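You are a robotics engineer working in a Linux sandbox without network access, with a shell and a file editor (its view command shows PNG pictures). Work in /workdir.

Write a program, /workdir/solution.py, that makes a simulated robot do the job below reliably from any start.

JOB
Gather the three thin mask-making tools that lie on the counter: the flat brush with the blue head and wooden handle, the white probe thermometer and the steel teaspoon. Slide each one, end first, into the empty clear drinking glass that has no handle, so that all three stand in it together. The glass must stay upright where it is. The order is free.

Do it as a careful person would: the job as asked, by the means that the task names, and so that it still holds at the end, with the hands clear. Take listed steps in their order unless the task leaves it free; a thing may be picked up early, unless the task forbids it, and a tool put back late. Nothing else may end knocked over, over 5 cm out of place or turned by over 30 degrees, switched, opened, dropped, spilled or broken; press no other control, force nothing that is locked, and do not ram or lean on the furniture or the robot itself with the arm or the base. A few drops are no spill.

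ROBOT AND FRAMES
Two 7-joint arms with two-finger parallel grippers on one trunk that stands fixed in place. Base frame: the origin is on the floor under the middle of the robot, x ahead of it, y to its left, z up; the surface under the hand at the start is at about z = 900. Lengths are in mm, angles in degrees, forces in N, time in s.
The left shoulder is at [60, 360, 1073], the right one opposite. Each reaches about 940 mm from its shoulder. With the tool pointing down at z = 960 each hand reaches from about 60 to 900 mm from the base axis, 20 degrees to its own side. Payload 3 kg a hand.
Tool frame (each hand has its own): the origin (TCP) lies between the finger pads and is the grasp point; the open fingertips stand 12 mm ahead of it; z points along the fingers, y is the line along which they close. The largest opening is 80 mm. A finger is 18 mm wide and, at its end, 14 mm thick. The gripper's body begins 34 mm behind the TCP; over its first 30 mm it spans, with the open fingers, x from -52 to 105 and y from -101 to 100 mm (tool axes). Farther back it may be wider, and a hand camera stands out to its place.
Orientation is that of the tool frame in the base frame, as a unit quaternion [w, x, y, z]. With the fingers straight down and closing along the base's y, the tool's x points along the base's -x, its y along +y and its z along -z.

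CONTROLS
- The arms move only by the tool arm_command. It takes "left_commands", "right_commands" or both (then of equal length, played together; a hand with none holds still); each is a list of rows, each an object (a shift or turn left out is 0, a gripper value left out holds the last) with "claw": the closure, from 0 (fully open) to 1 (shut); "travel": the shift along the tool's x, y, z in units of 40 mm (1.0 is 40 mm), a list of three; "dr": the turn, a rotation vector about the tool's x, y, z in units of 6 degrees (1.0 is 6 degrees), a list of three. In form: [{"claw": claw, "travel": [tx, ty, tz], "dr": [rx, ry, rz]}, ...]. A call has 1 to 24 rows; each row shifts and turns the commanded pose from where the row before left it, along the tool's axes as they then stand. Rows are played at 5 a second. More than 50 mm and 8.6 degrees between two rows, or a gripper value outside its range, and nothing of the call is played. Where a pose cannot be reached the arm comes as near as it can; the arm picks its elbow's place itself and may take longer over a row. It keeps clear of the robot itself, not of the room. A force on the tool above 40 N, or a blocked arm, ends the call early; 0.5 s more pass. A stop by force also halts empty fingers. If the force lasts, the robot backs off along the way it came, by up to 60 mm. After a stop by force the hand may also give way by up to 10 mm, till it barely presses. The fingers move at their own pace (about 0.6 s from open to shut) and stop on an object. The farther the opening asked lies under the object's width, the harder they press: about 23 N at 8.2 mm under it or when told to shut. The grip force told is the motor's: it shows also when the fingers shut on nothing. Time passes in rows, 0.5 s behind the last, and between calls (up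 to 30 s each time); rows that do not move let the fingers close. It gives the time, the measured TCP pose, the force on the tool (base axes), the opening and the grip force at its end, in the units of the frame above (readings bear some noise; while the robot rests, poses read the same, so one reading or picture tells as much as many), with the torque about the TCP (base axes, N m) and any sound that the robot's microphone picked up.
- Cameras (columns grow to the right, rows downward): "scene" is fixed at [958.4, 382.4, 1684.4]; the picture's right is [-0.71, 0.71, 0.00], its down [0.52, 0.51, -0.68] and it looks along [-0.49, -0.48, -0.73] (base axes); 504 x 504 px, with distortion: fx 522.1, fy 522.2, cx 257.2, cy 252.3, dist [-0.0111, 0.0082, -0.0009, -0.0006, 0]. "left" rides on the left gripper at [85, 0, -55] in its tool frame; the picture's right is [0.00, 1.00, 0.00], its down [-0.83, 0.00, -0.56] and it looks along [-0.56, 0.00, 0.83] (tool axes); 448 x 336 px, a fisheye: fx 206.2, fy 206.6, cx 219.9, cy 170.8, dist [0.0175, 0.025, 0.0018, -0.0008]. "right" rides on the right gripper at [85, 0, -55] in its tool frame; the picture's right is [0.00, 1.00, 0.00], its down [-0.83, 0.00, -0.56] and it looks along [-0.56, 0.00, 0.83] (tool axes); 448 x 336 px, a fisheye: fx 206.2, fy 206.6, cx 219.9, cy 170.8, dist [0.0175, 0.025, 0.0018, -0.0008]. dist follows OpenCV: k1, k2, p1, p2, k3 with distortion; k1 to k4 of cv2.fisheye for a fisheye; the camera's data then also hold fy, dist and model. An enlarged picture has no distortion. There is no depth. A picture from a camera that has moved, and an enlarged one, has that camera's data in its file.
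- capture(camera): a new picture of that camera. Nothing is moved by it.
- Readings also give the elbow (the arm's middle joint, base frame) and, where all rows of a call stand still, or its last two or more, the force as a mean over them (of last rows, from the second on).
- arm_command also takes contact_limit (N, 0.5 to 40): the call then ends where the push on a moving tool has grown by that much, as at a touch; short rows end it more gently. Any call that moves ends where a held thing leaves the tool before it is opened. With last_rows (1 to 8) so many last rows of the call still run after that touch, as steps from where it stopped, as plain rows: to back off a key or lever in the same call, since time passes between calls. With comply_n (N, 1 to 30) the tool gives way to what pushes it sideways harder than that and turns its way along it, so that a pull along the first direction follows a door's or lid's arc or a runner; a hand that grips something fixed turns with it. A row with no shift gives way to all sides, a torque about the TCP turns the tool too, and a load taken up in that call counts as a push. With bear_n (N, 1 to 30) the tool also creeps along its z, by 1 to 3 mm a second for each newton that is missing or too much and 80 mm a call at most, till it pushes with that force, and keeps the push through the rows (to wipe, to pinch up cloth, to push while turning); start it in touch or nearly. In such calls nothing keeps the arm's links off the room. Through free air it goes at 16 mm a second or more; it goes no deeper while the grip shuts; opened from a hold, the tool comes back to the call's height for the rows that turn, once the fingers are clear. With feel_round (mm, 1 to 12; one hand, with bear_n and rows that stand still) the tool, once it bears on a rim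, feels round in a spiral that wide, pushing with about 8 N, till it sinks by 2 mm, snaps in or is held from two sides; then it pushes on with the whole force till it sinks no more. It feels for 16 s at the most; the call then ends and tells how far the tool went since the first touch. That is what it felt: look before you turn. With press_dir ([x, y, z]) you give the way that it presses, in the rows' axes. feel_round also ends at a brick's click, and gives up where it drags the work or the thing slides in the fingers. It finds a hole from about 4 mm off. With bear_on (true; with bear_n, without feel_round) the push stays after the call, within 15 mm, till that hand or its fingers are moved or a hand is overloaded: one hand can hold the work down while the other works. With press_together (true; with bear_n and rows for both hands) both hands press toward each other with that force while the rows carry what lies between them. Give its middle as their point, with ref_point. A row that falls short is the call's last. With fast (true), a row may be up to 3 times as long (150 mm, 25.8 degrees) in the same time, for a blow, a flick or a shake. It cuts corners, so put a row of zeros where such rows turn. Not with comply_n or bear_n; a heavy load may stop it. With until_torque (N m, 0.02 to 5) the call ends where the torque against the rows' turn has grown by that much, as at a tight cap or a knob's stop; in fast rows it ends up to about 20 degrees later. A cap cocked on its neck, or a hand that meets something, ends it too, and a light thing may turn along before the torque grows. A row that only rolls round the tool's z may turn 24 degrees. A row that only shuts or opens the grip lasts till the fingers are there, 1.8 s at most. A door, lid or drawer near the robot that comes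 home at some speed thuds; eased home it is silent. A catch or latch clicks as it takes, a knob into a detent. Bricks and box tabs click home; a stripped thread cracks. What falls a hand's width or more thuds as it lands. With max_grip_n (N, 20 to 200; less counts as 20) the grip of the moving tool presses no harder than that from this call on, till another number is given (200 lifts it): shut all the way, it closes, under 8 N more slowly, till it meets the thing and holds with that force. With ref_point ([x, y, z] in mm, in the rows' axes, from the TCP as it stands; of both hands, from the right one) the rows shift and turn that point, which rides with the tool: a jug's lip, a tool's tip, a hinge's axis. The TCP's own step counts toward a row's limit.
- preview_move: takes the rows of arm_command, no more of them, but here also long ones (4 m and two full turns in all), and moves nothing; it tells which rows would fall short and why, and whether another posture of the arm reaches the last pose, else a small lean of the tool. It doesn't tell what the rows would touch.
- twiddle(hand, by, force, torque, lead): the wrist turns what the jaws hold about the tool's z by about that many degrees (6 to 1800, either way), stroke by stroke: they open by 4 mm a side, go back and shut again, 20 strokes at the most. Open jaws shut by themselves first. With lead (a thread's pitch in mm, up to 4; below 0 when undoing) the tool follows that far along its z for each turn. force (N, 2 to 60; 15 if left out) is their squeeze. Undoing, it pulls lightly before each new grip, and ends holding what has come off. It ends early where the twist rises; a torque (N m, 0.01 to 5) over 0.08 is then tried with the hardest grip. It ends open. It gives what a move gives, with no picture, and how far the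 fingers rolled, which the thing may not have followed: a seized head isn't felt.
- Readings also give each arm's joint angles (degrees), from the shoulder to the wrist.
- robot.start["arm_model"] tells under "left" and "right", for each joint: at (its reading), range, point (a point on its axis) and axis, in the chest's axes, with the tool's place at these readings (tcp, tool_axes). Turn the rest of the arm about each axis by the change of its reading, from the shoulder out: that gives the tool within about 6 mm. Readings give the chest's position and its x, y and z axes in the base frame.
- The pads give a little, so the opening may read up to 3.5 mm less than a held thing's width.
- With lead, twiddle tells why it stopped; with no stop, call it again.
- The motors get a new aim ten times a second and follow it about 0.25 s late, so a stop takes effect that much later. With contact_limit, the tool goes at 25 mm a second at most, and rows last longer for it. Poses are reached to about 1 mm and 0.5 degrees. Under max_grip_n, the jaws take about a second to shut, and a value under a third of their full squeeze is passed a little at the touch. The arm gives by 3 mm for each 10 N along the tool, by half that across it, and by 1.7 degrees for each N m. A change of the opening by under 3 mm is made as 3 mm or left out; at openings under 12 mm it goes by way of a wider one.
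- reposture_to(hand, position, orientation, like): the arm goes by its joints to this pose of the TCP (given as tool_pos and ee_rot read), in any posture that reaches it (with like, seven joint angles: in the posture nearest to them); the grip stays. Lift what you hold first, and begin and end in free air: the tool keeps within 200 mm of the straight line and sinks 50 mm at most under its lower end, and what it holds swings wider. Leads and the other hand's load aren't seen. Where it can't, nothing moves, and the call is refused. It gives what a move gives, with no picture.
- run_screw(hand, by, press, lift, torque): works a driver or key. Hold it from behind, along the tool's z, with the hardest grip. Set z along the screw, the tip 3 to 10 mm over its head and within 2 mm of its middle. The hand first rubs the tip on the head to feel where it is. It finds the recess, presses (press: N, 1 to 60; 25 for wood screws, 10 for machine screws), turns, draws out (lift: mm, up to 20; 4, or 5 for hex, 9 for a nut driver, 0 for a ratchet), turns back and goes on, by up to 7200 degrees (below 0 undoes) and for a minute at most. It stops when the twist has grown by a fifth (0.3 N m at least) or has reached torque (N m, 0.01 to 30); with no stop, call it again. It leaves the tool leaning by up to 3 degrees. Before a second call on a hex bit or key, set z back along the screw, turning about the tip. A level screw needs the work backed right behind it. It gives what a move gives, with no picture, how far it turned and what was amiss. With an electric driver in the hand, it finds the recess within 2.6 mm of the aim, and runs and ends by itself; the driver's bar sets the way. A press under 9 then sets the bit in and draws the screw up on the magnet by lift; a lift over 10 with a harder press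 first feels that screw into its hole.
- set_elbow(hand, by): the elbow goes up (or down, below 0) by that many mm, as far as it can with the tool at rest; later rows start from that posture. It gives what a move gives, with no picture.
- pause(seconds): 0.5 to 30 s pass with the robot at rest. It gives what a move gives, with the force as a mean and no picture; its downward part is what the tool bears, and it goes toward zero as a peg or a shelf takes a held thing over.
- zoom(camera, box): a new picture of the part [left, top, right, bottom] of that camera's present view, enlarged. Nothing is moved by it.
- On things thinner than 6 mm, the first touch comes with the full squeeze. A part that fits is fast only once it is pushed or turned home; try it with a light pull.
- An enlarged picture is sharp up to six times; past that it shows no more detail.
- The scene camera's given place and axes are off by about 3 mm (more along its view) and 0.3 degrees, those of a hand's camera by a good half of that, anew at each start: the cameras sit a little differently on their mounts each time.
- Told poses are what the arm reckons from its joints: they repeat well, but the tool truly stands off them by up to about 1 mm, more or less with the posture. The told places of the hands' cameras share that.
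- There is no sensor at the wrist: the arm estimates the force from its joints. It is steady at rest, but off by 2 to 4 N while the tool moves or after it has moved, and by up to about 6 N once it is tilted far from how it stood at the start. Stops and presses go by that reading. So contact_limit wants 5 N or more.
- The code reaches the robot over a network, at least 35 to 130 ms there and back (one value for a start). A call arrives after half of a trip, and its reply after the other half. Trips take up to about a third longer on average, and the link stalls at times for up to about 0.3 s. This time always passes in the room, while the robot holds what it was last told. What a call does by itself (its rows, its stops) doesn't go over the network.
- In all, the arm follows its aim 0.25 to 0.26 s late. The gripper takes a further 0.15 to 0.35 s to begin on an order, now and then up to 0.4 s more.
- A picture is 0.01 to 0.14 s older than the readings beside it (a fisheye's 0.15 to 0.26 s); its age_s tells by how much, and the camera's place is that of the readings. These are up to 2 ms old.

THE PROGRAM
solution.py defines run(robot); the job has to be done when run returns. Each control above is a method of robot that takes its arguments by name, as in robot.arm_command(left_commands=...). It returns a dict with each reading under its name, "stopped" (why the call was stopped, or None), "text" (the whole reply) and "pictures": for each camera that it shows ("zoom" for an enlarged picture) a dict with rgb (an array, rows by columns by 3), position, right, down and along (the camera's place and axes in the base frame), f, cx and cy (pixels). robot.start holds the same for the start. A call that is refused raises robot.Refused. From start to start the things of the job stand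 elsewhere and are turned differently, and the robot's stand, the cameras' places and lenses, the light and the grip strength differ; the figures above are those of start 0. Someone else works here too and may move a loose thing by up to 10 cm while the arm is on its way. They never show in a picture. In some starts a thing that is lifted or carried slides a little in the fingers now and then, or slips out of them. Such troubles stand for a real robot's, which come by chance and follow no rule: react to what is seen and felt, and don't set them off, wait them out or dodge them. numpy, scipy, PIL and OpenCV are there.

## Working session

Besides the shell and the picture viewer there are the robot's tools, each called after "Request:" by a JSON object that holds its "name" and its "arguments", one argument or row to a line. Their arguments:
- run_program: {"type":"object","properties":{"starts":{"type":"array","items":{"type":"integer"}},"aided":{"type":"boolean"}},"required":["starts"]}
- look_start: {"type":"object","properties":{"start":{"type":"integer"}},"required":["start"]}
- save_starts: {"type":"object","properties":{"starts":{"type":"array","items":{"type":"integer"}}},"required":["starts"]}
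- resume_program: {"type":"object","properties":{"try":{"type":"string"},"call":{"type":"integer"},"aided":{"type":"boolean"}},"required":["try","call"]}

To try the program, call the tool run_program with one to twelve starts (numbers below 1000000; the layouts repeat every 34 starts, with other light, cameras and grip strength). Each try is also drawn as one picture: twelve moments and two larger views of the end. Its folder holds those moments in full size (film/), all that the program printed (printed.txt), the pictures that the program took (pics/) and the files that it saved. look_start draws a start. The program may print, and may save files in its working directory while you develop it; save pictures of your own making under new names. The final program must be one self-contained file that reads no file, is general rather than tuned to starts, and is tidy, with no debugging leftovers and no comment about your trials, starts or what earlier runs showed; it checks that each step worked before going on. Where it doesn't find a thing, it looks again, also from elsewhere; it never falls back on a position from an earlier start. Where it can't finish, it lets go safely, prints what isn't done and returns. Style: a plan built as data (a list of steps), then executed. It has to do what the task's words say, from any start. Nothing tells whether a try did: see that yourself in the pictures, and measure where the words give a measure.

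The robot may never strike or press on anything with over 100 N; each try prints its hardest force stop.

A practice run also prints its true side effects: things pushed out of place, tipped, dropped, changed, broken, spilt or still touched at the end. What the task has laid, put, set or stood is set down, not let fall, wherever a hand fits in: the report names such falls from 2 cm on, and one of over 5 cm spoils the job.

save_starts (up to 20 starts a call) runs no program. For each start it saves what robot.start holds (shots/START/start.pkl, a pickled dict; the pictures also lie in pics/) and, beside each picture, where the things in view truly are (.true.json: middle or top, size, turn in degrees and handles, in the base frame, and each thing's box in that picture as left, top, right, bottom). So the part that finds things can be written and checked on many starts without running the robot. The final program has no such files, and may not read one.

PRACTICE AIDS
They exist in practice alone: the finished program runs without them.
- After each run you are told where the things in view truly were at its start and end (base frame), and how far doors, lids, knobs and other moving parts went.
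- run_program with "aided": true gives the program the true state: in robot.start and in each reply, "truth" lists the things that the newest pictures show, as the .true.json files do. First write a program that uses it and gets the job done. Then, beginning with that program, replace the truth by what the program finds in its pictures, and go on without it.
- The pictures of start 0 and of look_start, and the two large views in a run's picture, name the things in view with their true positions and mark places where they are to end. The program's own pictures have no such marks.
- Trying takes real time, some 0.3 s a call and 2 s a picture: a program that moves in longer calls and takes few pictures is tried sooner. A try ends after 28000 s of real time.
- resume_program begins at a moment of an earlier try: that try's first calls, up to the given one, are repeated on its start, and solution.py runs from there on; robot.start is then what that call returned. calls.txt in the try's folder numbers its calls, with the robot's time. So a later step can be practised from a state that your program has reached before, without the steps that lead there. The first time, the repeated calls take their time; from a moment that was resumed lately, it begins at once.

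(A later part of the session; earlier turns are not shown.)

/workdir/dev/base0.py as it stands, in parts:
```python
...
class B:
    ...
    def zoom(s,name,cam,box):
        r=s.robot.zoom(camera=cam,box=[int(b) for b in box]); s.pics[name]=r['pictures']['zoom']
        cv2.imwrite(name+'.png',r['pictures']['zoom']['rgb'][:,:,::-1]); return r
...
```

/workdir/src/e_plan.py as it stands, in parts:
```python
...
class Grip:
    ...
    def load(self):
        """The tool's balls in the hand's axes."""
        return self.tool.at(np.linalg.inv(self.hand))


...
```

```bash
cd /workdir; cat src/g_job.py dev/fake_eyes.py dev/truthlib.py dev/wrap.py
```

```text
# ---------------------------------------------------------------- the steps

STANDOFF = 30.0
LOOKOUTS = [((500, 300, 1380), (720, 230, TOP)), ((560, 520, 1330), (760, 420, TOP)), ((600, 200, 1300), (850, 120, TOP))]


def other(side):
    return "left" if side == "right" else "right"


class Job:
    def __init__(self, robot):
        self.body = Body(robot)
        self.world = World()
        self.planner = Planner(robot.start, self.world)
        self.eyes = Eyes(Cameras(self.body, self.planner.arms), self.world)
        self.grip = None        # how the tool in the hand is held
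        self.slide = None       # the tool's way into the glass
        self.posts = {}         # where each hand waits and watches the glass

    # -- moving

    def must(self, stopped):
        if stopped:
            raise Trouble(stopped)

    def note_arms(self):
        for side in SIDES:
            self.world.idle_arm[other(side)] = self.planner.arms[side].cover(self.body.joints(side))

    def way_to(self, side, goal, tool=None):
        self.note_arms()
        load = self.grip.load if self.grip and self.grip.side == side else None
        return self.planner.transit(side, self.body.joints(side), self.body.hand(side), goal,
                                    self.body.opening(side), self.world.obstacles(side, tool), load)

    def travel(self, side, goal, tool=None):
        off = np.linalg.inv(self.body.hand(side)) @ goal
        if length(off[:3, 3]) < 3 and length(turn_of(off[:3, :3])) < 1.5:
            return
        way = self.way_to(side, goal, tool)
        if way is None:
            raise Trouble(f"no free way for the {side} hand")
        self.must(self.body.move(side, way, *((25, 6) if self.grip else (35, 7))))

    def wait_at_post(self, side):
        self.travel(side, self.posts[side])
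        if self.body.opening(side) < 70:
            self.body.open_to(side, 80)

    # -- looking

    def survey(self):
        """Find the glass, the tools and all that stands round them, from other places too if need be."""
        for place_from, target in LOOKOUTS:
            for side, sign in SIDES.items():
                self.travel(side, aimed(np.multiply(place_from, [1, sign, 1]), np.multiply(target, [1, sign, 1])))
                self.body.open_to(side, 80)
            self.eyes.survey()
            if self.world.glass is not None and len({**self.world.lying, **self.world.standing}) == len(TOOLS):
                break
        if self.world.glass is None:
            raise Trouble("the glass is not to be seen")
        x, y, _ = self.world.glass
        self.posts = {side: aimed(np.array([np.clip(x - 200, 430, 600), y + 420 * sign, 1330]), self.world.glass + 110 * UP)
                      for side, sign in SIDES.items()}
        self.inspect_glass()

    def inspect_glass(self):
        for side in SIDES:
            self.wait_at_post(side)
        self.eyes.inspect_glass()
        self.note_arms()

    # -- handling

    def pinch(self, choose, tool):
        """Come over the tool, look again, take it with the grip that choose gives and lift it."""
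        for _ in range(4):
            planned = self.world.lying[tool.name]
            grip = choose(tool, planned)
            side = grip.side
            self.wait_at_post(other(side))
            self.body.open_to(side, grip.opening)
            self.travel(side, backed(planned @ grip.hand, HOVER), tool)
            lies = self.eyes.look_again(tool, side)
            if length(place(lies, tool.balls[:, :3]) - place(planned, tool.balls[:, :3])).max() < 9:
                break
        else:
            raise Trouble(f"the {tool.name} does not stay where it was seen")
        hand = lies @ grip.hand
        self.must(self.body.move(side, [backed(hand, 35), backed(hand, 16)], step=20))
        self.body.move(side, [hand, shifted(hand, -7 * UP)], step=3, contact_limit=6)
        counter = self.body.hand(side)[2, 3] - hand[2, 3] + TIP_CLEARANCE
        if counter > 4:
            raise Trouble(f"the fingers met something on their way down to the {tool.name}")
        hand = shifted(hand, max(counter, -3) * UP)
        self.must(self.body.move(side, hand))
        self.body.open_to(side, 0)
        if abs(self.body.opening(side) - grip.width + 1) > 4:
            raise Trouble(f"the fingers did not shut on the {tool.name}")
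        self.grip = grip
        del self.world.lying[tool.name]
        self.must(self.body.move(side, shifted(hand, 45 * UP), step=12))
        self.check_hold()

    def check_hold(self):
        """Make sure that the tool is still in the fingers, and see how it sits there."""
        if self.body.opening(self.grip.side) < 1.5:
            raise Trouble(f"the {self.grip.tool.name} has slipped out")
        self.eyes.look_at_held(self.grip)

    def take(self, tool):
        def choose(tool, lies):
            grip = self.planner.best_grip(tool, lies)[0]
            if grip is None:
                raise Trouble(f"no grip takes the {tool.name} into the glass")
            return grip

        self.pinch(choose, tool)

    def bring(self, tool):
        """Carry the tool over the glass's mouth, and look at both there."""
        grip = self.grip
        for _ in range(4):
            ways, costs = self.planner.slides(tool, grip.end)
            off = np.linalg.inv(self.body.hand(grip.side)) @ shifted(ways[:, 0] @ grip.hand, STANDOFF * UP)
            near = (length(off[:, :3, 3]) < 30) & (length(turn_of(off[:, :3, :3])) < 12)
            options = self.planner.insertions(grip, (ways, costs + 6 * ~near))
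            for _, self.slide in options[:8]:
                over = shifted(self.slide[0] @ grip.hand, STANDOFF * UP)
                off = np.linalg.inv(self.body.hand(grip.side)) @ over
                if length(off[:3, 3]) < 30 and length(turn_of(off[:3, :3])) < 12:
                    return
                way = self.way_to(grip.side, over, tool)
                if way is not None:
                    break
            else:
                raise Trouble(f"no way takes the {tool.name} into the glass as it is held")
            self.must(self.body.move(grip.side, way, 25, 6))
            self.check_hold()
        raise Trouble(f"the {tool.name} does not stay put in the fingers")

    def slide_in(self, tool):
        """Slide the tool down till its end is felt on the glass's floor."""
        grip, side = self.grip, self.grip.side
        way = self.slide @ grip.hand
        self.must(self.body.move(side, [shifted(way[0], STANDOFF * UP), way[0]], step=12, angle=4))
        beyond = shifted(way[-1], 6 * grip.end * self.slide[-1, :3, 0])
        stopped = self.body.move(side, [*way[1:], beyond], step=5, angle=2, contact_limit=6)
        short = self.body.hand(side)[2, 3] - way[-1, 2, 3]
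        if self.body.opening(side) < 1.5 or (stopped and short > 12):
            raise Trouble(f"the {tool.name} did not go down into the glass: {stopped}")

    def let_go(self, tool):
        grip, side = self.grip, self.grip.side
        hand = self.body.hand(side)
        self.world.standing[tool.name] = hand @ np.linalg.inv(grip.hand)
        self.body.open_to(side, grip.opening)
        self.grip = None
        self.must(self.body.move(side, backed(hand, 45), step=8))
        self.must(self.body.move(side, backed(hand, 70), step=15))

    def confirm(self, tool):
        self.inspect_glass()
        if tool.name not in self.world.standing:
            raise Trouble(f"the {tool.name} does not stand in the glass")

    def recover(self):
        """Get the hands out of whatever they were at."""
        for side in SIDES:
            if self.grip and self.grip.side == side and self.body.opening(side) < 1.5:
                self.grip = None
            hand = self.body.hand(side)
            if hand[2, 3] < TOP + 60:
                if not self.grip:
                    self.body.open_to(side, 50)
                self.body.move(side, backed(hand, HOVER), step=15)


def make_plan(world):
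    """The steps for each tool that does not stand in the glass yet, the shortest tool first."""
    steps = (Job.take, Job.bring, Job.slide_in, Job.let_go, Job.confirm)
    return [(step, tool) for tool in TOOLS.values() if tool.name in world.lying for step in steps]


def run(robot):
    job = Job(robot)
    for _ in range(5):
        try:
            job.survey()
            for step, tool in make_plan(job.world):
                step(job, tool)
            if len(job.world.standing) == len(TOOLS):
                print("Done: all three tools stand in the glass.")
                return
        except Trouble as trouble:
            print(f"Trouble: {trouble}")
            job.recover()
            if job.grip:
                break
    print("Not done:", ", ".join(name for name in TOOLS if name not in job.world.standing))
class View:
    def __init__(self,camera,picture,shape): self.camera,self.picture,self.shape=camera,picture,shape
def true_pose(t,near=None):
    """pose of a tool from its truth entry; near: a pose to settle the signs"""
    L,W,H=t['size']; ext=t['foot_top_z'][1]-t['foot_top_z'][0]; zz=np.cos(np.radians(t['tilt']))
    if t['centre'][2]<915 and ext<28: return pose(about('z',t['yaw']),[*t['centre'][:2],TOP])
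    sn=np.sin(np.radians(t['tilt'])); a=np.linspace(0,sn,400); b=np.sqrt(np.maximum(sn*sn-a*a,0))
    err=np.abs(L*a+W*b+H*zz-ext); best=None
    for i in np.nonzero(err<=max(err.min(),0.7))[0][::2]:
        for sx,sy,sz in product((1,-1),repeat=3):
            el=np.degrees(np.arcsin(a[i]*sx)); R=about('z',t['yaw'])@about('y',-el)@about('x',np.degrees(np.arctan2(sy*b[i],sz*zz)))
            P=pose(R,np.array(t['centre'])-R[:,2]*H/2)
            if callable(near): c=near(P)
            else: c=length(turn_of(near[:3,:3].T@R))
            if best is None or c<best[0]: best=(c,P)
    return best[1]
class Eyes:
    def __init__(self,cameras,world):
        self.cam,self.world=cameras,world; self.body=cameras.body; self.n=0; self.T={}
        self.T0={t['name']:t for t in self.body.robot.start['truth']}
        self.s=[k for k,v in GL.items() if v==self.T0['tumbler']['centre'][:2]][0]
    def log(self,kind,views,**ctx):
        T={}
        for c in ('scene',):
            pass
        self.T.update({t['name']:t for t in self.body.reading['truth']})
        for v in views: self.T.update(v.truth)
        pickle.dump(dict(kind=kind,views=[(v.camera,v.picture,v.shape) for v in views],truth=dict(self.T),world=dict(vars(self.world)),**ctx),open(f'log{self.n:02d}_{kind}.pkl','wb')); self.n+=1
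        return self.T
    def glass(self,T):
        g=np.array([*T['tumbler']['centre'][:2],TOP])
        if self.world.glass is not None and length(g-self.world.glass)>1.5: print('  GLASS MOVED',g-self.world.glass)
        self.world.glass=g
    def sort(self,T,lying):
        w=self.world
        for n,tool in TOOLS.items():
            t=T[n]; inglass=length(np.array(t['centre'][:2])-w.glass[:2])<50 and t['centre'][2]>940
            if inglass:
                w.standing[n]=true_pose(t,lambda P:place(P,tool.tip(tool.holds[0][1])[None])[0,2]); w.lying.pop(n,None)
                print('  in glass',n[:5],np.array(t['centre'])-w.glass,t['foot_top_z'])
            else:
                w.standing.pop(n,None)
                if lying and t['centre'][2]>890: w.lying[n]=true_pose(t,np.eye(4))
    def survey(self):
        T=self.log('survey',self.cam.views(('scene','left','right'),[(740,y,TOP+30) for y in (-400,0,400)],290))
        w=self.world; self.glass(T); w.clutter=true_clutter(*OFFS[self.s]); w.edge=np.array([535.+OFFS[self.s][0],0]); w.lying={}
        self.sort(T,True)
    def inspect_glass(self):
        T=self.log('glass',self.cam.views(('scene','left','right'),[self.world.glass+90*UP],150)); self.glass(T); self.sort(T,False)
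    def look_again(self,tool,side):
        old=self.world.lying[tool.name]
        T=self.log('hover',self.cam.views((side,),[old[:3,3]],150),tool=tool.name,side=side)
        if tool.name not in [t['name'] for t in self.body.reading['truth']]: self.body.call('capture',camera='scene'); self.T.update({t['name']:t for t in self.body.reading['truth']})
        new=true_pose(T[tool.name],old); self.world.lying[tool.name]=new
        if length(new[:3,3]-old[:3,3])>2: print('  TOOL MOVED',tool.name,new[:3,3]-old[:3,3],T[tool.name]['yaw'])
        return new
    def look_at_held(self,grip):
        hand=self.body.hand(grip.side); at=hand@np.linalg.inv(grip.hand); tool=grip.tool
        over=length((at[:3,3]-self.world.glass)[:2])<80 and at[2,3]>1020
        centre=at[:3,3]-60*UP*over
        views=self.cam.views(('scene',other(grip.side)),[centre],190 if over else 140)+self.cam.views((grip.side,),[at[:3,3]],300)
        T=self.log('held',views,tool=tool.name,side=grip.side,grip=(grip.x,grip.end,grip.hand),hand=hand)
        t=T[tool.name]; d=at[:3,:3].T@(np.array(t['centre'])-place(at,np.array([[0,0,t['size'][2]/2]]))[0])
        print('  held',tool.name[:5],describe(grip),'d',d.round(0),'dtilt',round(t['tilt']-np.degrees(np.arccos(abs(at[2,2])))),'dyaw',round(wrapped(t['yaw']-heading(at[:3,0]))),'w',self.body.opening(grip.side))
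        if length(d)>3: grip.hand=np.linalg.inv(true_pose(t,at))@hand
        self.glass(T)
_shoot=Cameras.shoot
def shoot(self,*a):
    v=_shoot(self,*a)
    if v is not None: v.truth={t['name']:t for t in self.body.reading.get('truth',[])}
    return v
Cameras.shoot=shoot
import json,pickle,time
def truth_of(s):
    T={}
    for c in ['scene','left','right']:
        for t in json.load(open(f'/workdir/shots/{s}/pics/000_{c}.true.json'))['things']: T.setdefault(t['name'],t)
    return T
# room offset (dx,dy) of each layout, relative to start 0
def true_clutter(dx,dy):
    jug=np.array([981+dx,-172+dy,0.]); out=[]
    for z in (950,990,1030,1070): out.append([*jug[:2],z,60])
    out+=list(balls(circle(62,24,1118)+jug,6.))
    h=np.array([np.cos(np.radians(165)),np.sin(np.radians(165)),0])
    for r,z in [(70,1100),(85,1100),(100,1095),(100,1075),(100,1055),(100,1035),(95,1015),(80,1000)]: out.append([*(jug+h*r)[:2],z,12])
    lid=np.array([855+dx,250+dy,0.])
    out+=list(balls(circle(55,16,910)+lid,14.)); out.append([*lid[:2],925,24])
    for y in np.arange(-900,-270,30): out.append([960+dx+0.1*(-394-y)*0,y+dy,960,40])
    return np.array(out)
OFFS={0:(0, 0), 1:(0, 50), 2:(0, -50), 3:(-50, 0), 4:(0, 50), 5:(50, 0), 6:(0, 0), 7:(0, 50), 8:(0, 0), 9:(0, -50), 10:(50, 0), 11:(0, -50), 12:(0, 0), 13:(-50, 50), 14:(0, 0), 15:(50, 0), 16:(50, 50), 17:(0, -50), 18:(0, 50), 19:(0, -50), 20:(0, 0), 21:(0, 50), 22:(0, 50), 23:(0, 0), 24:(0, 0), 25:(0, 50), 26:(50, 50), 27:(50, 0), 28:(50, -50), 29:(0, 0), 30:(50, -50), 31:(50, -50), 32:(0, -50), 33:(0, 50)}
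def true_world(s):
    T=truth_of(s); w=World()
    w.glass=np.array([*T['tumbler']['centre'][:2],TOP]); w.clutter=true_clutter(*OFFS[s%34]); w.edge=np.array([535.+OFFS[s%34][0],0])
    for n in TOOLS: w.lying[n]=pose(about('z',T[n]['yaw']),[*T[n]['centre'][:2],TOP])
    return w
def describe(g):
    z=g.hand[:3,2]; return f"{g.side[0]} x={g.x} end={g.end} cam={np.sign(g.hand[0,0]*g.end):.0f} slant={np.degrees(np.arcsin(z[0]*g.end)):.0f} roll={np.degrees(np.arcsin(z[1])):.0f} c={g.cost:.1f}"
GL={0: [790.0, -89.0], 1: [835.0, 110.0], 2: [626.0, -11.0], 3: [661.0, 182.0], 4: [746.0, 39.0], 5: [788.0, 76.0], 6: [792.0, 14.0], 7: [734.0, 118.0], 8: [655.0, 38.0], 9: [647.0, -23.0], 10: [878.0, -14.0], 11: [581.0, -35.0], 12: [657.0, 221.0], 13: [694.0, -76.0], 14: [786.0, -165.0], 15: [847.0, -32.0], 16: [701.0, 77.0], 17: [772.0, 55.0], 18: [679.0, 58.0], 19: [638.0, -34.0], 20: [698.0, 48.0], 21: [789.0, 58.0], 22: [763.0, 24.0], 23: [654.0, 50.0], 24: [820.0, 54.0], 25: [762.0, 21.0], 26: [848.0, 57.0], 27: [801.0, -1.0], 28: [714.0, -61.0], 29: [656.0, -11.0], 30: [857.0, -37.0], 31: [856.0, 13.0], 32: [793.0, -92.0], 33: [614.0, 101.0]}
_run=run
def run(robot):
    import traceback
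    try: _run(robot)
    except Exception: print(traceback.format_exc())
    print('\n'*3000)
```

```bash
cd /workdir; ls runs/ | tr '\n' ' '; ls runs/009_start0; du -sh runs; df -h /workdir | tail -1; cut -c1-200 runs/009_start0/calls.txt | head -60
```

```text
003_start0 004_start0 005_start4 006_start10 006_start21 007_start16 007_start18 008_start11 008_start13 008_start14 008_start16 008_start18 008_start23 008_start27 008_start9 009_start0 009_start1 009_start2 009_start3 009_start5 009_start6 calls.txt
film
film.png
log00_survey.pkl
log01_glass.pkl
log02_hover.pkl
log03_survey.pkl
log04_glass.pkl
log05_hover.pkl
log06_held.pkl
log07_held.pkl
log08_glass.pkl
log09_hover.pkl
log10_held.pkl
log11_held.pkl
log12_glass.pkl
log13_hover.pkl
log14_held.pkl
log15_held.pkl
log16_glass.pkl
pics
printed.txt
solution.py
361M	runs
/dev/vda        252G  1.8G   80G   3% /
1 1.9 s arm_command
2 2.7 s arm_command
3 4.0 s arm_command
4 4.8 s arm_command
5 5.0 s zoom
6 5.1 s zoom
7 5.2 s zoom
8 5.4 s zoom
9 5.5 s zoom
10 5.7 s zoom
11 5.8 s zoom
12 5.9 s zoom
13 6.1 s zoom
14 8.5 s arm_command
15 11.1 s arm_command
16 11.2 s zoom
17 11.4 s zoom
18 11.5 s zoom
19 18.7 s arm_command
20 21.9 s arm_command
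21 22.0 s zoom
22 23.3 s arm_command
23 25.6 s arm_command
24 26.5 s arm_command
25 27.7 s arm_command
26 29.1 s arm_command
27 30.8 s arm_command
28 33.8 s arm_command
29 35.0 s arm_command
30 37.4 s arm_command
31 38.2 s arm_command
32 38.4 s zoom
33 38.5 s zoom
34 38.7 s zoom
35 38.8 s zoom
36 39.0 s zoom
37 39.1 s zoom
38 39.2 s zoom
39 39.4 s zoom
40 39.5 s zoom
41 42.0 s arm_command
42 44.4 s arm_command
43 44.5 s zoom
44 44.7 s zoom
45 44.8 s zoom
46 53.3 s arm_command
47 56.3 s arm_command
48 56.4 s zoom
49 57.7 s arm_command
50 60.1 s arm_command
51 60.9 s arm_command
52 62.6 s arm_command
53 64.2 s arm_command
54 64.3 s zoom
55 64.5 s zoom
56 64.6 s zoom
57 68.9 s arm_command
58 69.1 s zoom
59 69.2 s zoom
60 69.3 s zoom
```

View /workdir/start0/pics/000_scene.png

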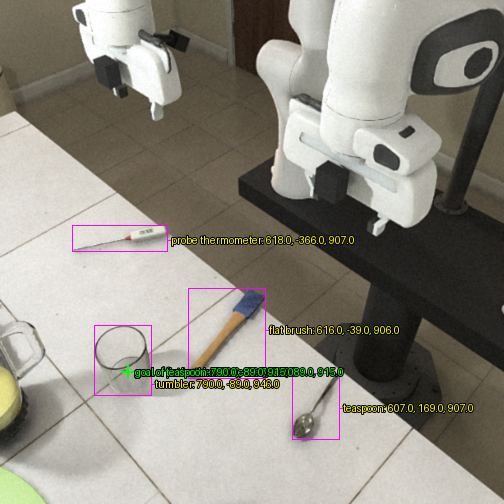

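```bash
cd /workdir; cat dev/mm.py; cat > dev/showlog.py <<'E'
import sys,pickle,numpy as np,cv2
# usage: showlog.py out size cols files...
out,size,cols=sys.argv[1],int(sys.argv[2]),int(sys.argv[3]); ims=[]
for f in sys.argv[4:]:
    sel=None
    if ':' in f: f,sel=f.split(':'); sel=[int(x) for x in sel.split(',')]
    d=pickle.load(open(f,'rb'))
    for i,(c,p,sh) in enumerate(d['views']):
        if sel and i not in sel: continue
        im=cv2.resize(np.ascontiguousarray(p['rgb'][...,::-1]),(size,size),interpolation=cv2.INTER_AREA)
        cv2.putText(im,f"{f.split('start')[-1][:-4]} {i} {c}",(3,14),0,0.45,(0,0,255),1); ims.append(im)
while len(ims)%cols: ims.append(ims[0]*0)
cv2.imwrite(out,np.vstack([np.hstack(ims[i:i+cols]) for i in range(0,len(ims),cols)]))
E
python3 dev/showlog.py dev/v.png 400 4 runs/009_start0/log02_hover.pkl runs/009_start0/log05_hover.pkl runs/009_start2/log02_hover.pkl runs/009_start2/log05_hover.pkl runs/009_start0/log06_held.pkl runs/009_start1/log02_hover.pkl; python3 - <<'E'
import pickle
for f in ['0/log02_hover','0/log03_survey','0/log05_hover','0/log06_held','2/log02_hover','2/log03_survey','2/log05_hover','2/log06_held','1/log02_hover','3/log02_hover','5/log02_hover','6/log02_hover']:
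    d=pickle.load(open('/workdir/runs/009_start'+f+'.pkl','rb')); t=d['truth']['teaspoon']; print(f,t['centre'],t['yaw'],t['tilt'],t['foot_top_z'])
E
```

```text
import sys,cv2,numpy as np
def mont(files,out,cols=4,size=448,labels=True):
    ims=[]
    for f in files:
        im=cv2.imread(f) if isinstance(f,str) else f
        k=size/max(im.shape[:2]); im=cv2.resize(im,None,fx=k,fy=k,interpolation=cv2.INTER_AREA if k<1 else cv2.INTER_CUBIC)
        c=np.zeros((size,size,3),np.uint8); c[:im.shape[0],:im.shape[1]]=im[:size,:size]
        if labels and isinstance(f,str): cv2.putText(c,f.split('/')[-1][:-4],(4,16),0,0.55,(0,0,255),1)
        ims.append(c)
    while len(ims)%cols: ims.append(ims[0]*0)
    cv2.imwrite(out,np.vstack([np.hstack(ims[i:i+cols]) for i in range(0,len(ims),cols)]))
if __name__=='__main__':
    mont(sys.argv[4:],sys.argv[1],int(sys.argv[2]),int(sys.argv[3]))
0/log02_hover [607.0, 169.0, 907.0] 11.0 0 [900.0, 914.0]
0/log03_survey [633.0, 110.0, 907.0] 3.0 18 [896.0, 919.0]
0/log05_hover [633.0, 110.0, 907.0] 3.0 18 [896.0, 919.0]
0/log06_held [634.0, 110.0, 953.0] 3.0 19 [941.0, 965.0]
2/log02_hover [594.0, 353.0, 907.0] -16.0 0 [900.0, 914.0]
2/log03_survey [620.0, 282.0, 907.0] -24.0 13 [897.0, 918.0]
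2/log05_hover [620.0, 282.0, 907.0] -24.0 13 [897.0, 918.0]
2/log06_held [620.0, 283.0, 953.0] -25.0 13 [942.0, 963.0]
1/log02_hover [583.0, 443.0, 907.0] -5.0 0 [900.0, 914.0]
3/log02_hover [607.0, 40.0, 907.0] -62.0 0 [900.0, 914.0]
5/log02_hover [786.0, 290.0, 907.0] -98.0 0 [900.0, 914.0]
6/log02_hover [619.0, 412.0, 907.0] 137.0 0 [900.0, 914.0]
```

View /workdir/dev/v.png

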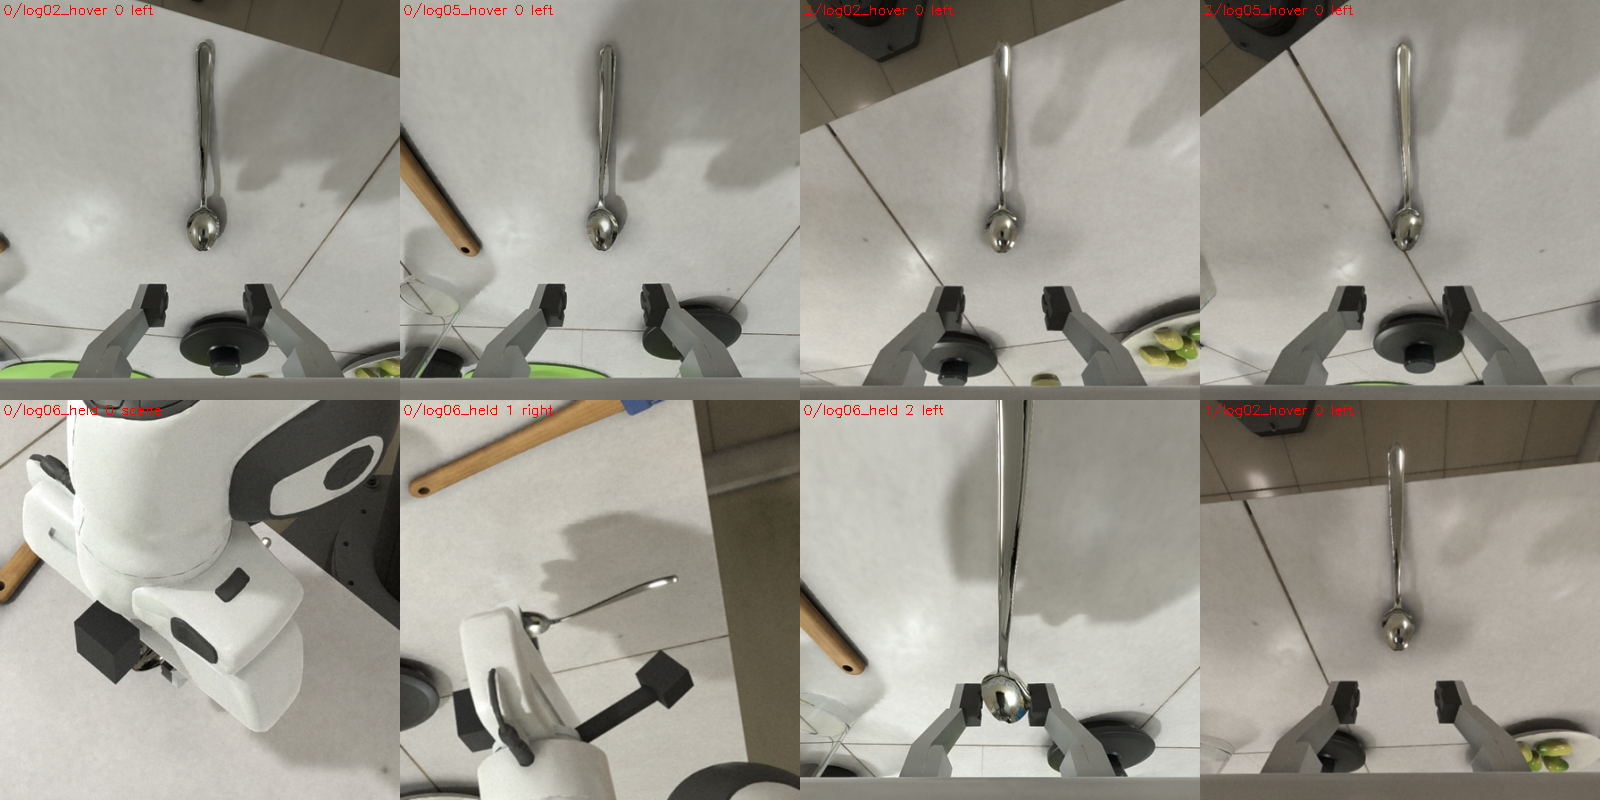

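```bash
cd /workdir; ls runs/009_start0/pics | grep png | head -90 | tr '\n' ' '; ls runs/009_start0/film
```

```text
000_left.png 000_right.png 000_scene.png 005_zoom.png 006_zoom.png 008_zoom.png 009_zoom.png 010_zoom.png 011_zoom.png 012_zoom.png 013_zoom.png 014_zoom.png 018_zoom.png 019_zoom.png 020_zoom.png 024_zoom.png 038_zoom.png 039_zoom.png 040_zoom.png 041_zoom.png 042_zoom.png 043_zoom.png 044_zoom.png 045_zoom.png 046_zoom.png 050_zoom.png 051_zoom.png 052_zoom.png 056_zoom.png 063_zoom.png 064_zoom.png 065_zoom.png 068_zoom.png 069_zoom.png 070_zoom.png 080_zoom.png 081_zoom.png 082_zoom.png 086_zoom.png 094_zoom.png 095_zoom.png 096_zoom.png 100_zoom.png 101_zoom.png 102_zoom.png 113_zoom.png 114_zoom.png 115_zoom.png 119_zoom.png 126_zoom.png 127_zoom.png 128_zoom.png 131_zoom.png 132_zoom.png 133_zoom.png 144_zoom.png 145_zoom.png 146_zoom.png 00_0s.png
01_11s.png
02_31s.png
03_44s.png
04_60s.png
05_76s.png
06_101s.png
07_116s.png
08_129s.png
09_145s.png
10_171s.png
11_182s.png
```

```bash
cd /workdir; cp solution.py dev/sol_aided_009.py; cat > solution.py <<'E'
def run(robot):
    r=robot.zoom(camera='left',box=[60,10,380,330])
    print([ (t['centre'],t['yaw'],t['tilt']) for t in r['truth'] if t['name']=='teaspoon'], robot.start.get('left_tool_pos'), robot.start.get('left_gripper_width'))
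E
```

```text
(no output)
```

Request:
{"name": "resume_program", "arguments": {
  "try": "009_start0",
  "call": 24,
  "aided": true
}}

```text
start 0: the program ran to its end; ended at 27 s after 1 calls; force stops 0; side effects: none; picture: runs/010_start0/film.png
truly, at the start (base frame, mm): flat brush middle [616.0, -39.0, 906.0], turned -168.0 degrees; tumbler middle [790.0, -89.0, 946.0], turned 34.0 degrees; probe thermometer middle [618.0, -366.0, 907.0], turned -28.0 degrees; teaspoon middle [607.0, 169.0, 907.0], turned 11.0 degrees
truly, at the end (base frame, mm): flat brush middle [616.0, -39.0, 906.0], turned -168.0 degrees; tumbler middle [790.0, -89.0, 946.0], turned 34.0 degrees; probe thermometer middle [618.0, -366.0, 907.0], turned -28.0 degrees; teaspoon middle [633.0, 110.0, 907.0], turned 3.0 degrees; blender lid middle [855.0, 250.0, 922.0], turned -90.0 degrees; small glass cup middle [1020.0, 373.0, 925.0], turned -90.0 degrees; piece of avocado middle [871.0, 566.0, 917.0], turned -150.0 degrees
[([633.0, 110.0, 907.0], 3.0, 18)] [656.4, 178.4, 913.9] 46.0
```

Request:
{"name": "resume_program", "arguments": {
  "try": "009_start0",
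  "call": 22,
  "aided": true
}}

```text
start 0: the program ran to its end; ended at 23 s after 1 calls; force stops 0; side effects: none; picture: runs/011_start0/film.png
truly, at the start (base frame, mm): flat brush middle [616.0, -39.0, 906.0], turned -168.0 degrees; tumbler middle [790.0, -89.0, 946.0], turned 34.0 degrees; probe thermometer middle [618.0, -366.0, 907.0], turned -28.0 degrees; teaspoon middle [607.0, 169.0, 907.0], turned 11.0 degrees
truly, at the end (base frame, mm): flat brush middle [616.0, -39.0, 906.0], turned -168.0 degrees; tumbler middle [790.0, -89.0, 946.0], turned 34.0 degrees; probe thermometer middle [618.0, -366.0, 907.0], turned -28.0 degrees; teaspoon middle [633.0, 110.0, 907.0], turned 3.0 degrees; blender lid middle [855.0, 250.0, 922.0], turned -90.0 degrees; small glass cup middle [1020.0, 373.0, 925.0], turned -90.0 degrees; piece of avocado middle [871.0, 566.0, 917.0], turned -150.0 degrees
[([633.0, 110.0, 907.0], 3.0, 18)] [656.6, 178.6, 928.4] 46.0
```

```bash
cd /workdir; python3 dev/showlog.py dev/v.png 330 6 runs/009_start0/log00_survey.pkl runs/009_start5/log00_survey.pkl; python3 dev/showlog.py dev/v2.png 330 6 runs/009_start0/log{10,11,12,15,16}*.pkl runs/009_start5/log{11,12,13,14}*.pkl; ls runs/009_start5
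```

```text
calls.txt
film
film.png
log00_survey.pkl
log01_glass.pkl
log02_hover.pkl
log03_hover.pkl
log04_held.pkl
log05_held.pkl
log06_glass.pkl
log07_hover.pkl
log08_held.pkl
log09_held.pkl
log10_glass.pkl
log11_hover.pkl
log12_held.pkl
log13_held.pkl
pics
printed.txt
solution.pyTraceback (most recent call last):
  File "/workdir/dev/showlog.py", line 7, in <module>
    d=pickle.load(open(f,'rb'))
                  ~~~~^^^^^^^^
FileNotFoundError: [Errno 2] No such file or directory: 'runs/009_start5/log14*.pkl'
```

View /workdir/dev/v.png

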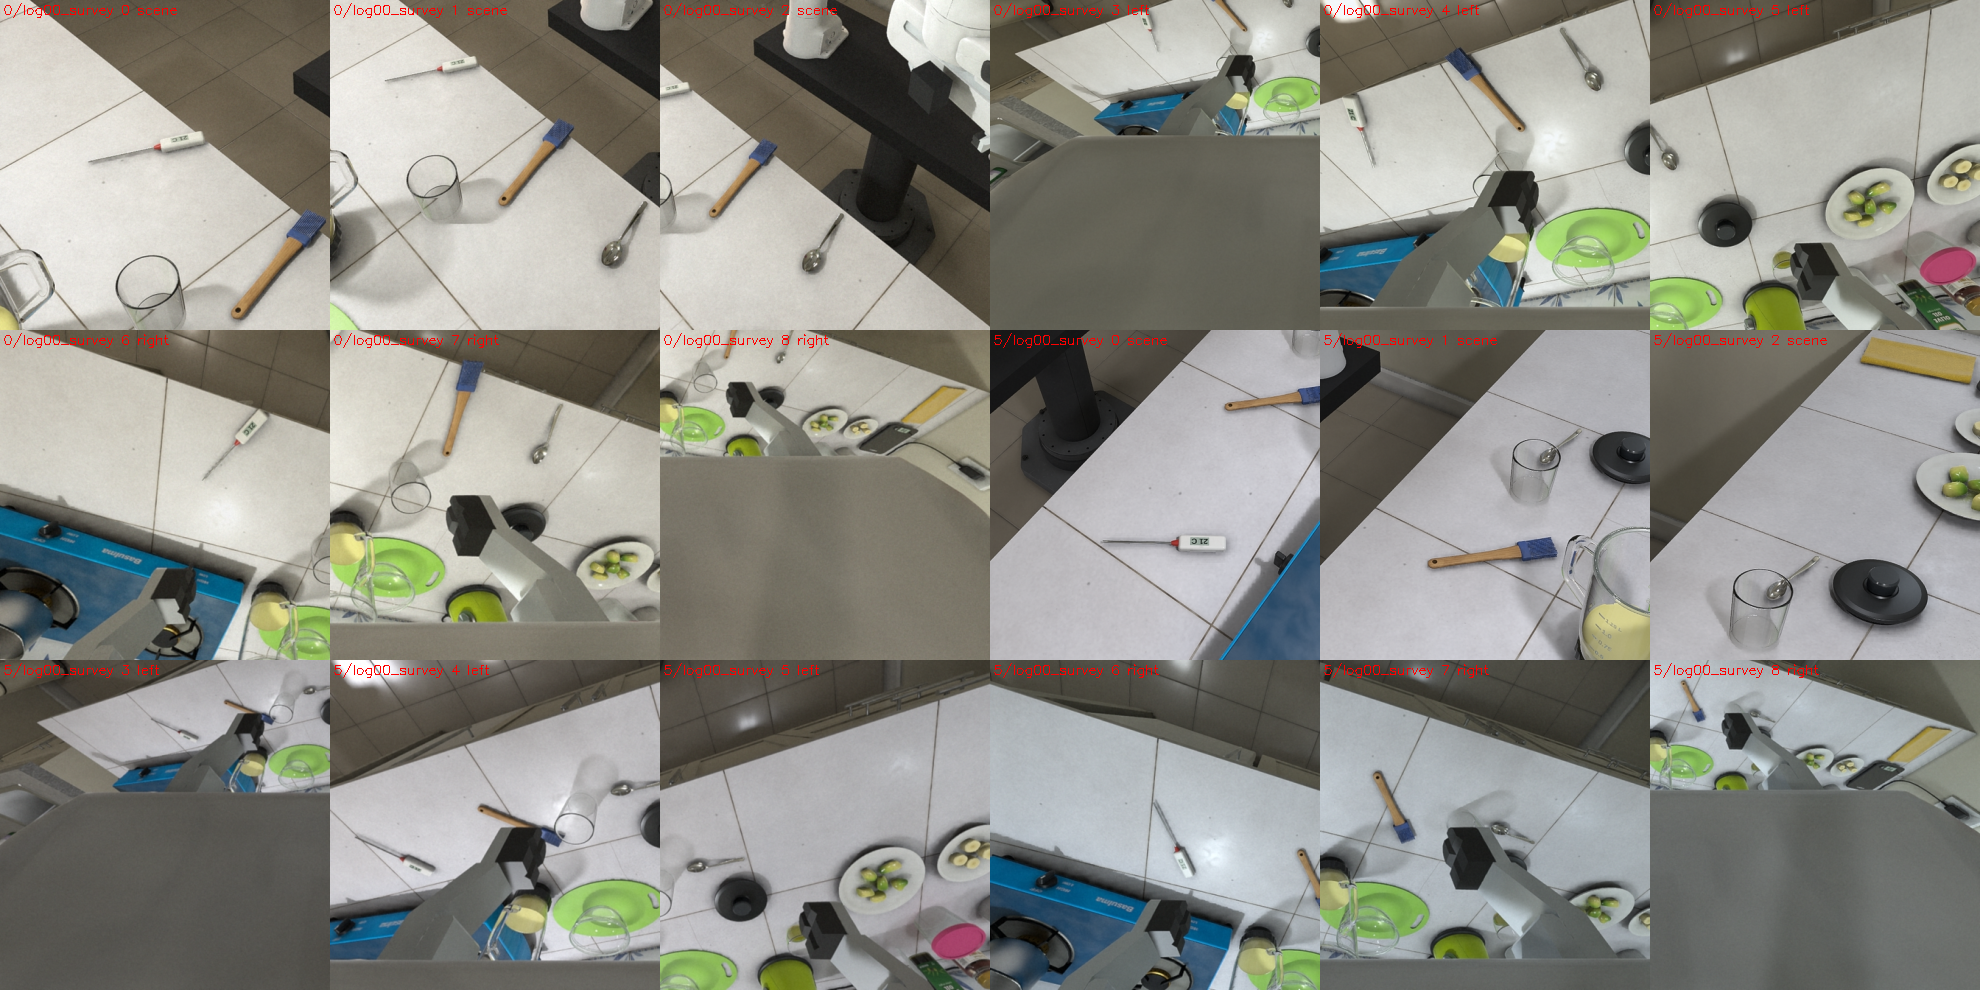

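View /workdir/dev/v2.png

```text
The path /workdir/dev/v2.png does not exist. Please provide a valid path.
```

```bash
cd /workdir; python3 dev/showlog.py dev/v2.png 330 6 runs/009_start0/log{10,11,12,15,16}*.pkl runs/009_start5/log{09,10,13}*.pkl
```

```text
(no output)
```

View /workdir/dev/v2.png

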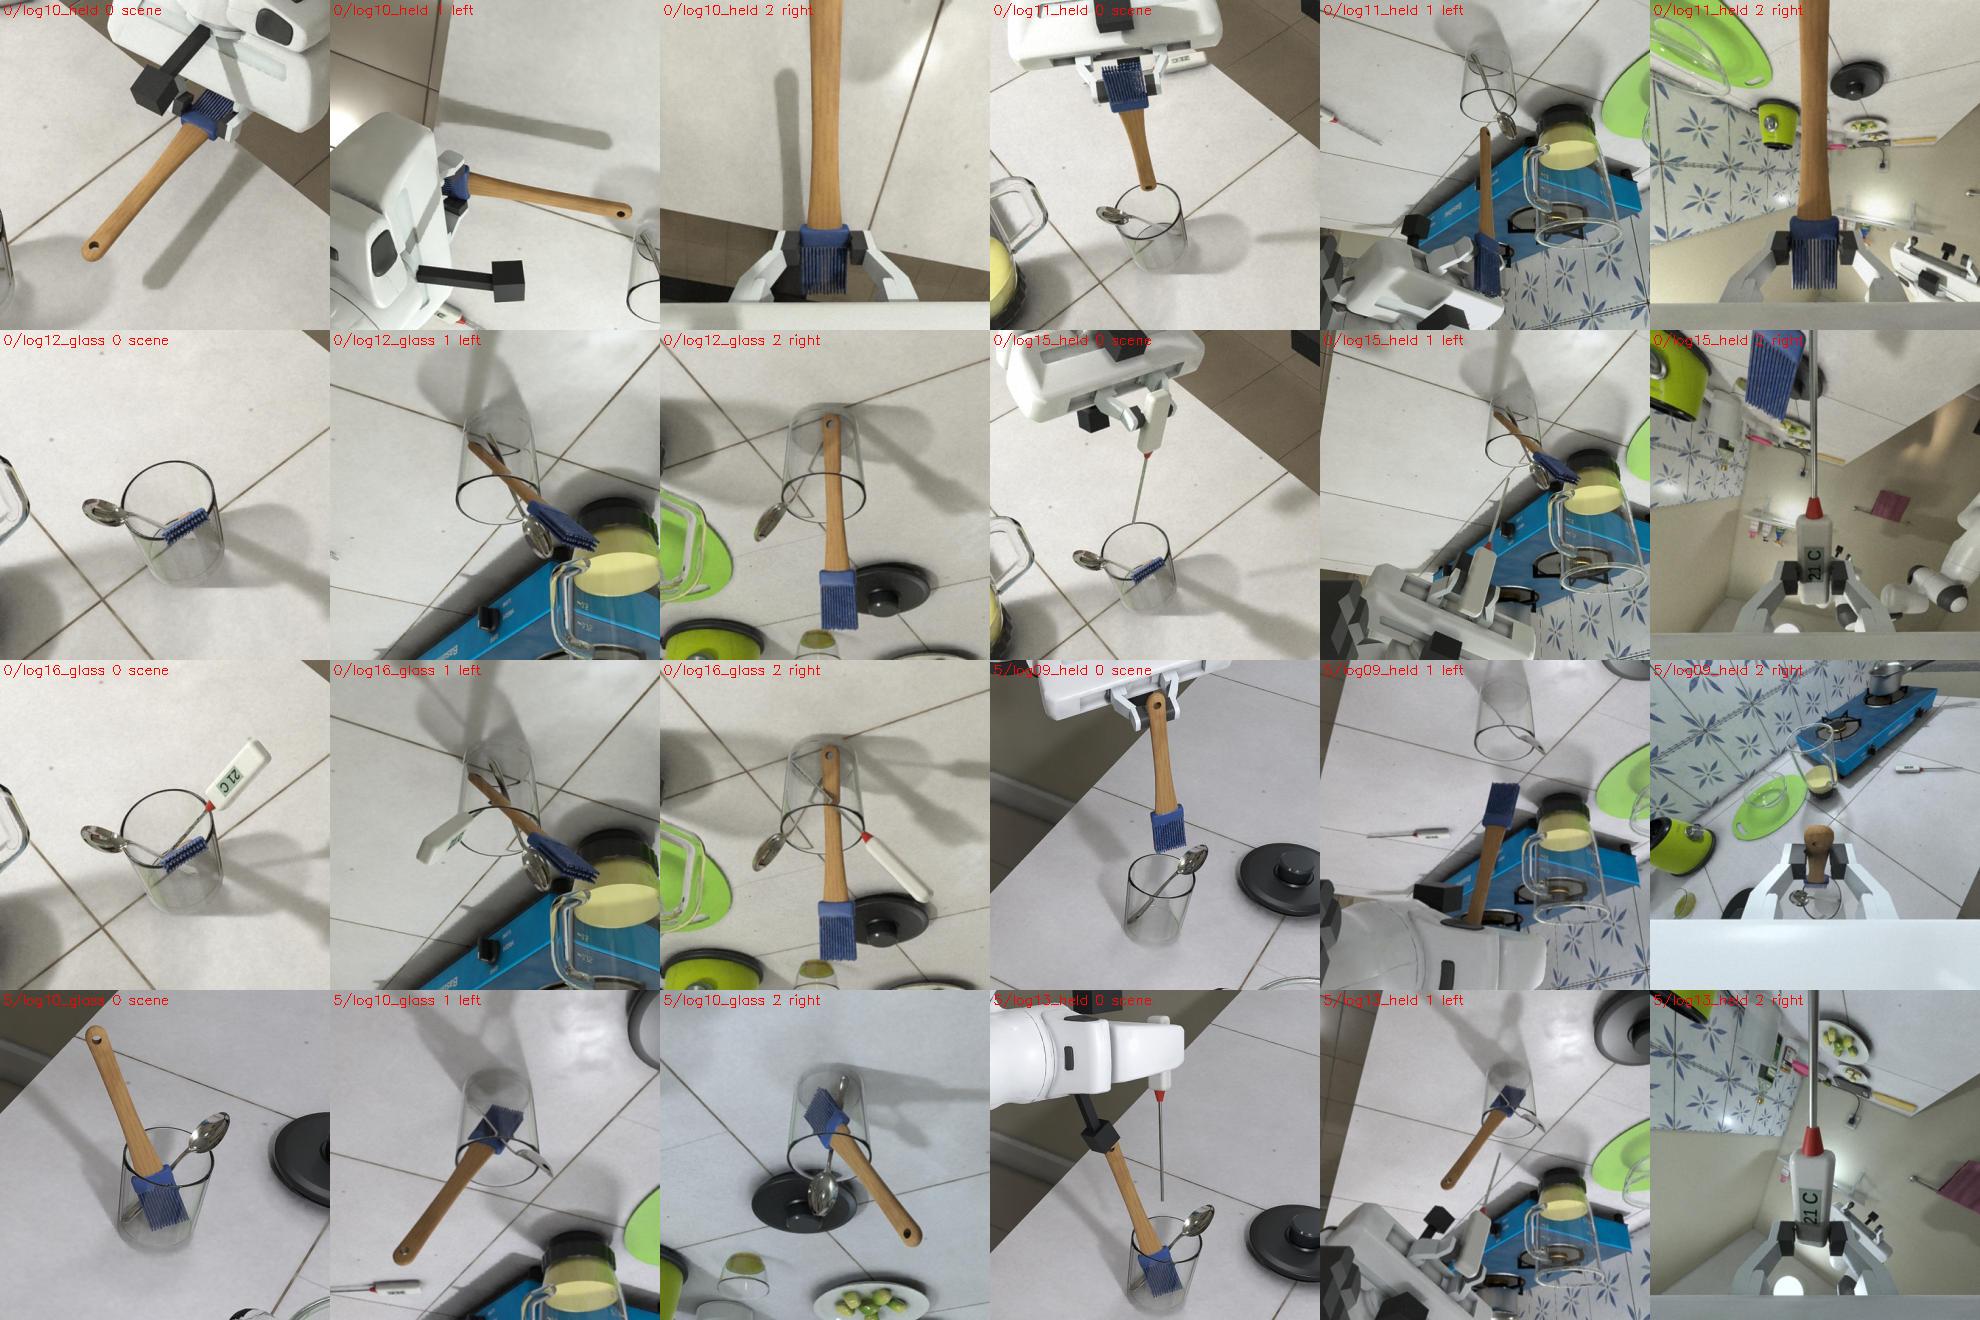

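```bash
cd /workdir; tail -4 runs/009_start6/calls.txt; cat > solution.py <<'E'
def run(robot):
    s=robot.start
    print(s['text'][:900])
    for i in range(3):
        r=robot.pause(seconds=0.5)
        print(r['right_gripper_width'],r['right_gripper_force'],r['right_tool_pos'])
    r=robot.capture(camera='scene')
    print([ (t['centre'],t['yaw'],t['tilt']) for t in r['truth'] if t['name']=='flat brush'])
E
```

```text
54 72.4 s zoom
55 72.5 s zoom
56 72.7 s zoom
57 78.5 s arm_command
```

Request:
{"name": "resume_program", "arguments": {
  "try": "009_start6",
  "call": 57,
  "aided": true
}}

```text
start 6: the program ran to its end; ended at 82 s after 4 calls; force stops 0; side effects: none; picture: runs/012_start6/film.png
truly, at the start (base frame, mm): flat brush middle [632.0, -70.0, 906.0], turned -39.0 degrees; tumbler middle [792.0, 14.0, 946.0], turned -128.0 degrees; probe thermometer middle [787.0, -349.0, 907.0], turned -44.0 degrees; teaspoon middle [619.0, 412.0, 907.0], turned 137.0 degrees; blender lid middle [855.0, 250.0, 922.0], turned -90.0 degrees
truly, at the end (base frame, mm): flat brush middle [668.0, -54.0, 906.0], turned -15.0 degrees; tumbler middle [791.0, 14.0, 946.0], turned -128.0 degrees; probe thermometer middle [787.0, -349.0, 907.0], turned -44.0 degrees; teaspoon middle [796.0, 23.0, 969.0], turned 41.0 degrees; blender jug middle [961.0, -167.0, 1011.0], turned -15.0 degrees; blender lid middle [855.0, 250.0, 922.0], turned -90.0 degrees; inner ring knob middle [921.0, -394.0, 958.0], turned to 0.0 degrees (shut 0.0, open 150.0); glass mixing bowl middle [1126.0, -22.0, 941.0], turned -90.0 degrees; oval chopping board middle [1119.0, -2.0, 902.0], turned -90.0 degrees
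truly, parts that move: left cupboard door turns from 0 (shut) to 108 (open) degrees: 0 at the start, 0 to 0 on the way, 0 at the end; blender speed dial turns from 0 (shut) to 100 (open) degrees: 0 at the start, 0 to 0 on the way, 0 at the end; inner ring knob turns from 0 (shut) to 150 (open) degrees: 0 at the start, 0 to 0 on the way, 0 at the end; right cupboard door turns from 0 (shut) to 108 (open) degrees: 0 at the start, 0 to 0 on the way, 0 at the end
time_s: 78.5
left_tool_pos: [634.8, 344.0, 1309.3]
left_ee_rot: [0.157, 0.523, 0.832, -0.099]
left_wrist_force: [-3.3, 1.2, -0.3]
left_torque: [-0.11, -0.27, -0.07]
left_gripper_width: 79.9
left_gripper_force: 0.0
left_joint angles: [-0.3, -0.9, -4.9, 88.2, 20.0, 85.2, -69.8]
left_elbow: [137.0, 367.1, 1390.1]
right_tool_pos: [692.4, -74.9, 1026.1]
right_ee_rot: [-0.111, -0.027, 0.967, 0.227]
right_wrist_force: [1.0, -0.3, -3.0]
right_torque: [0.03, -0.06, -0.16]
right_gripper_width: 4.1
right_gripper_force: 0.1
right_joint angles: [10.9, 31.7, 8.0, 82.2, 25.8, 73.4, 5.8]
right_elbow: [289.0, -303.9, 1299.1]
right joints allow a turn about the tool's z of: [120.0, -250.0]
chest position: [-0.1, 0.1, 1072.9]
chest axes: [[1.0, 0.0, -0.0001], [0.0, 1.0, 0.0], [0.0001, 0.0, 1.0]]
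stopped in row 8 (right hand): the held thing left the tool; the commanded pose is now the measured one
0.0 31.5 [692.3, -75.0, 1026.2]
0.0 31.7 [692.3, -75.0, 1026.2]
0.0 32.0 [692.3, -75.0, 1026.2]
[([668.0, -54.0, 906.0], -15.0, 0)]
```

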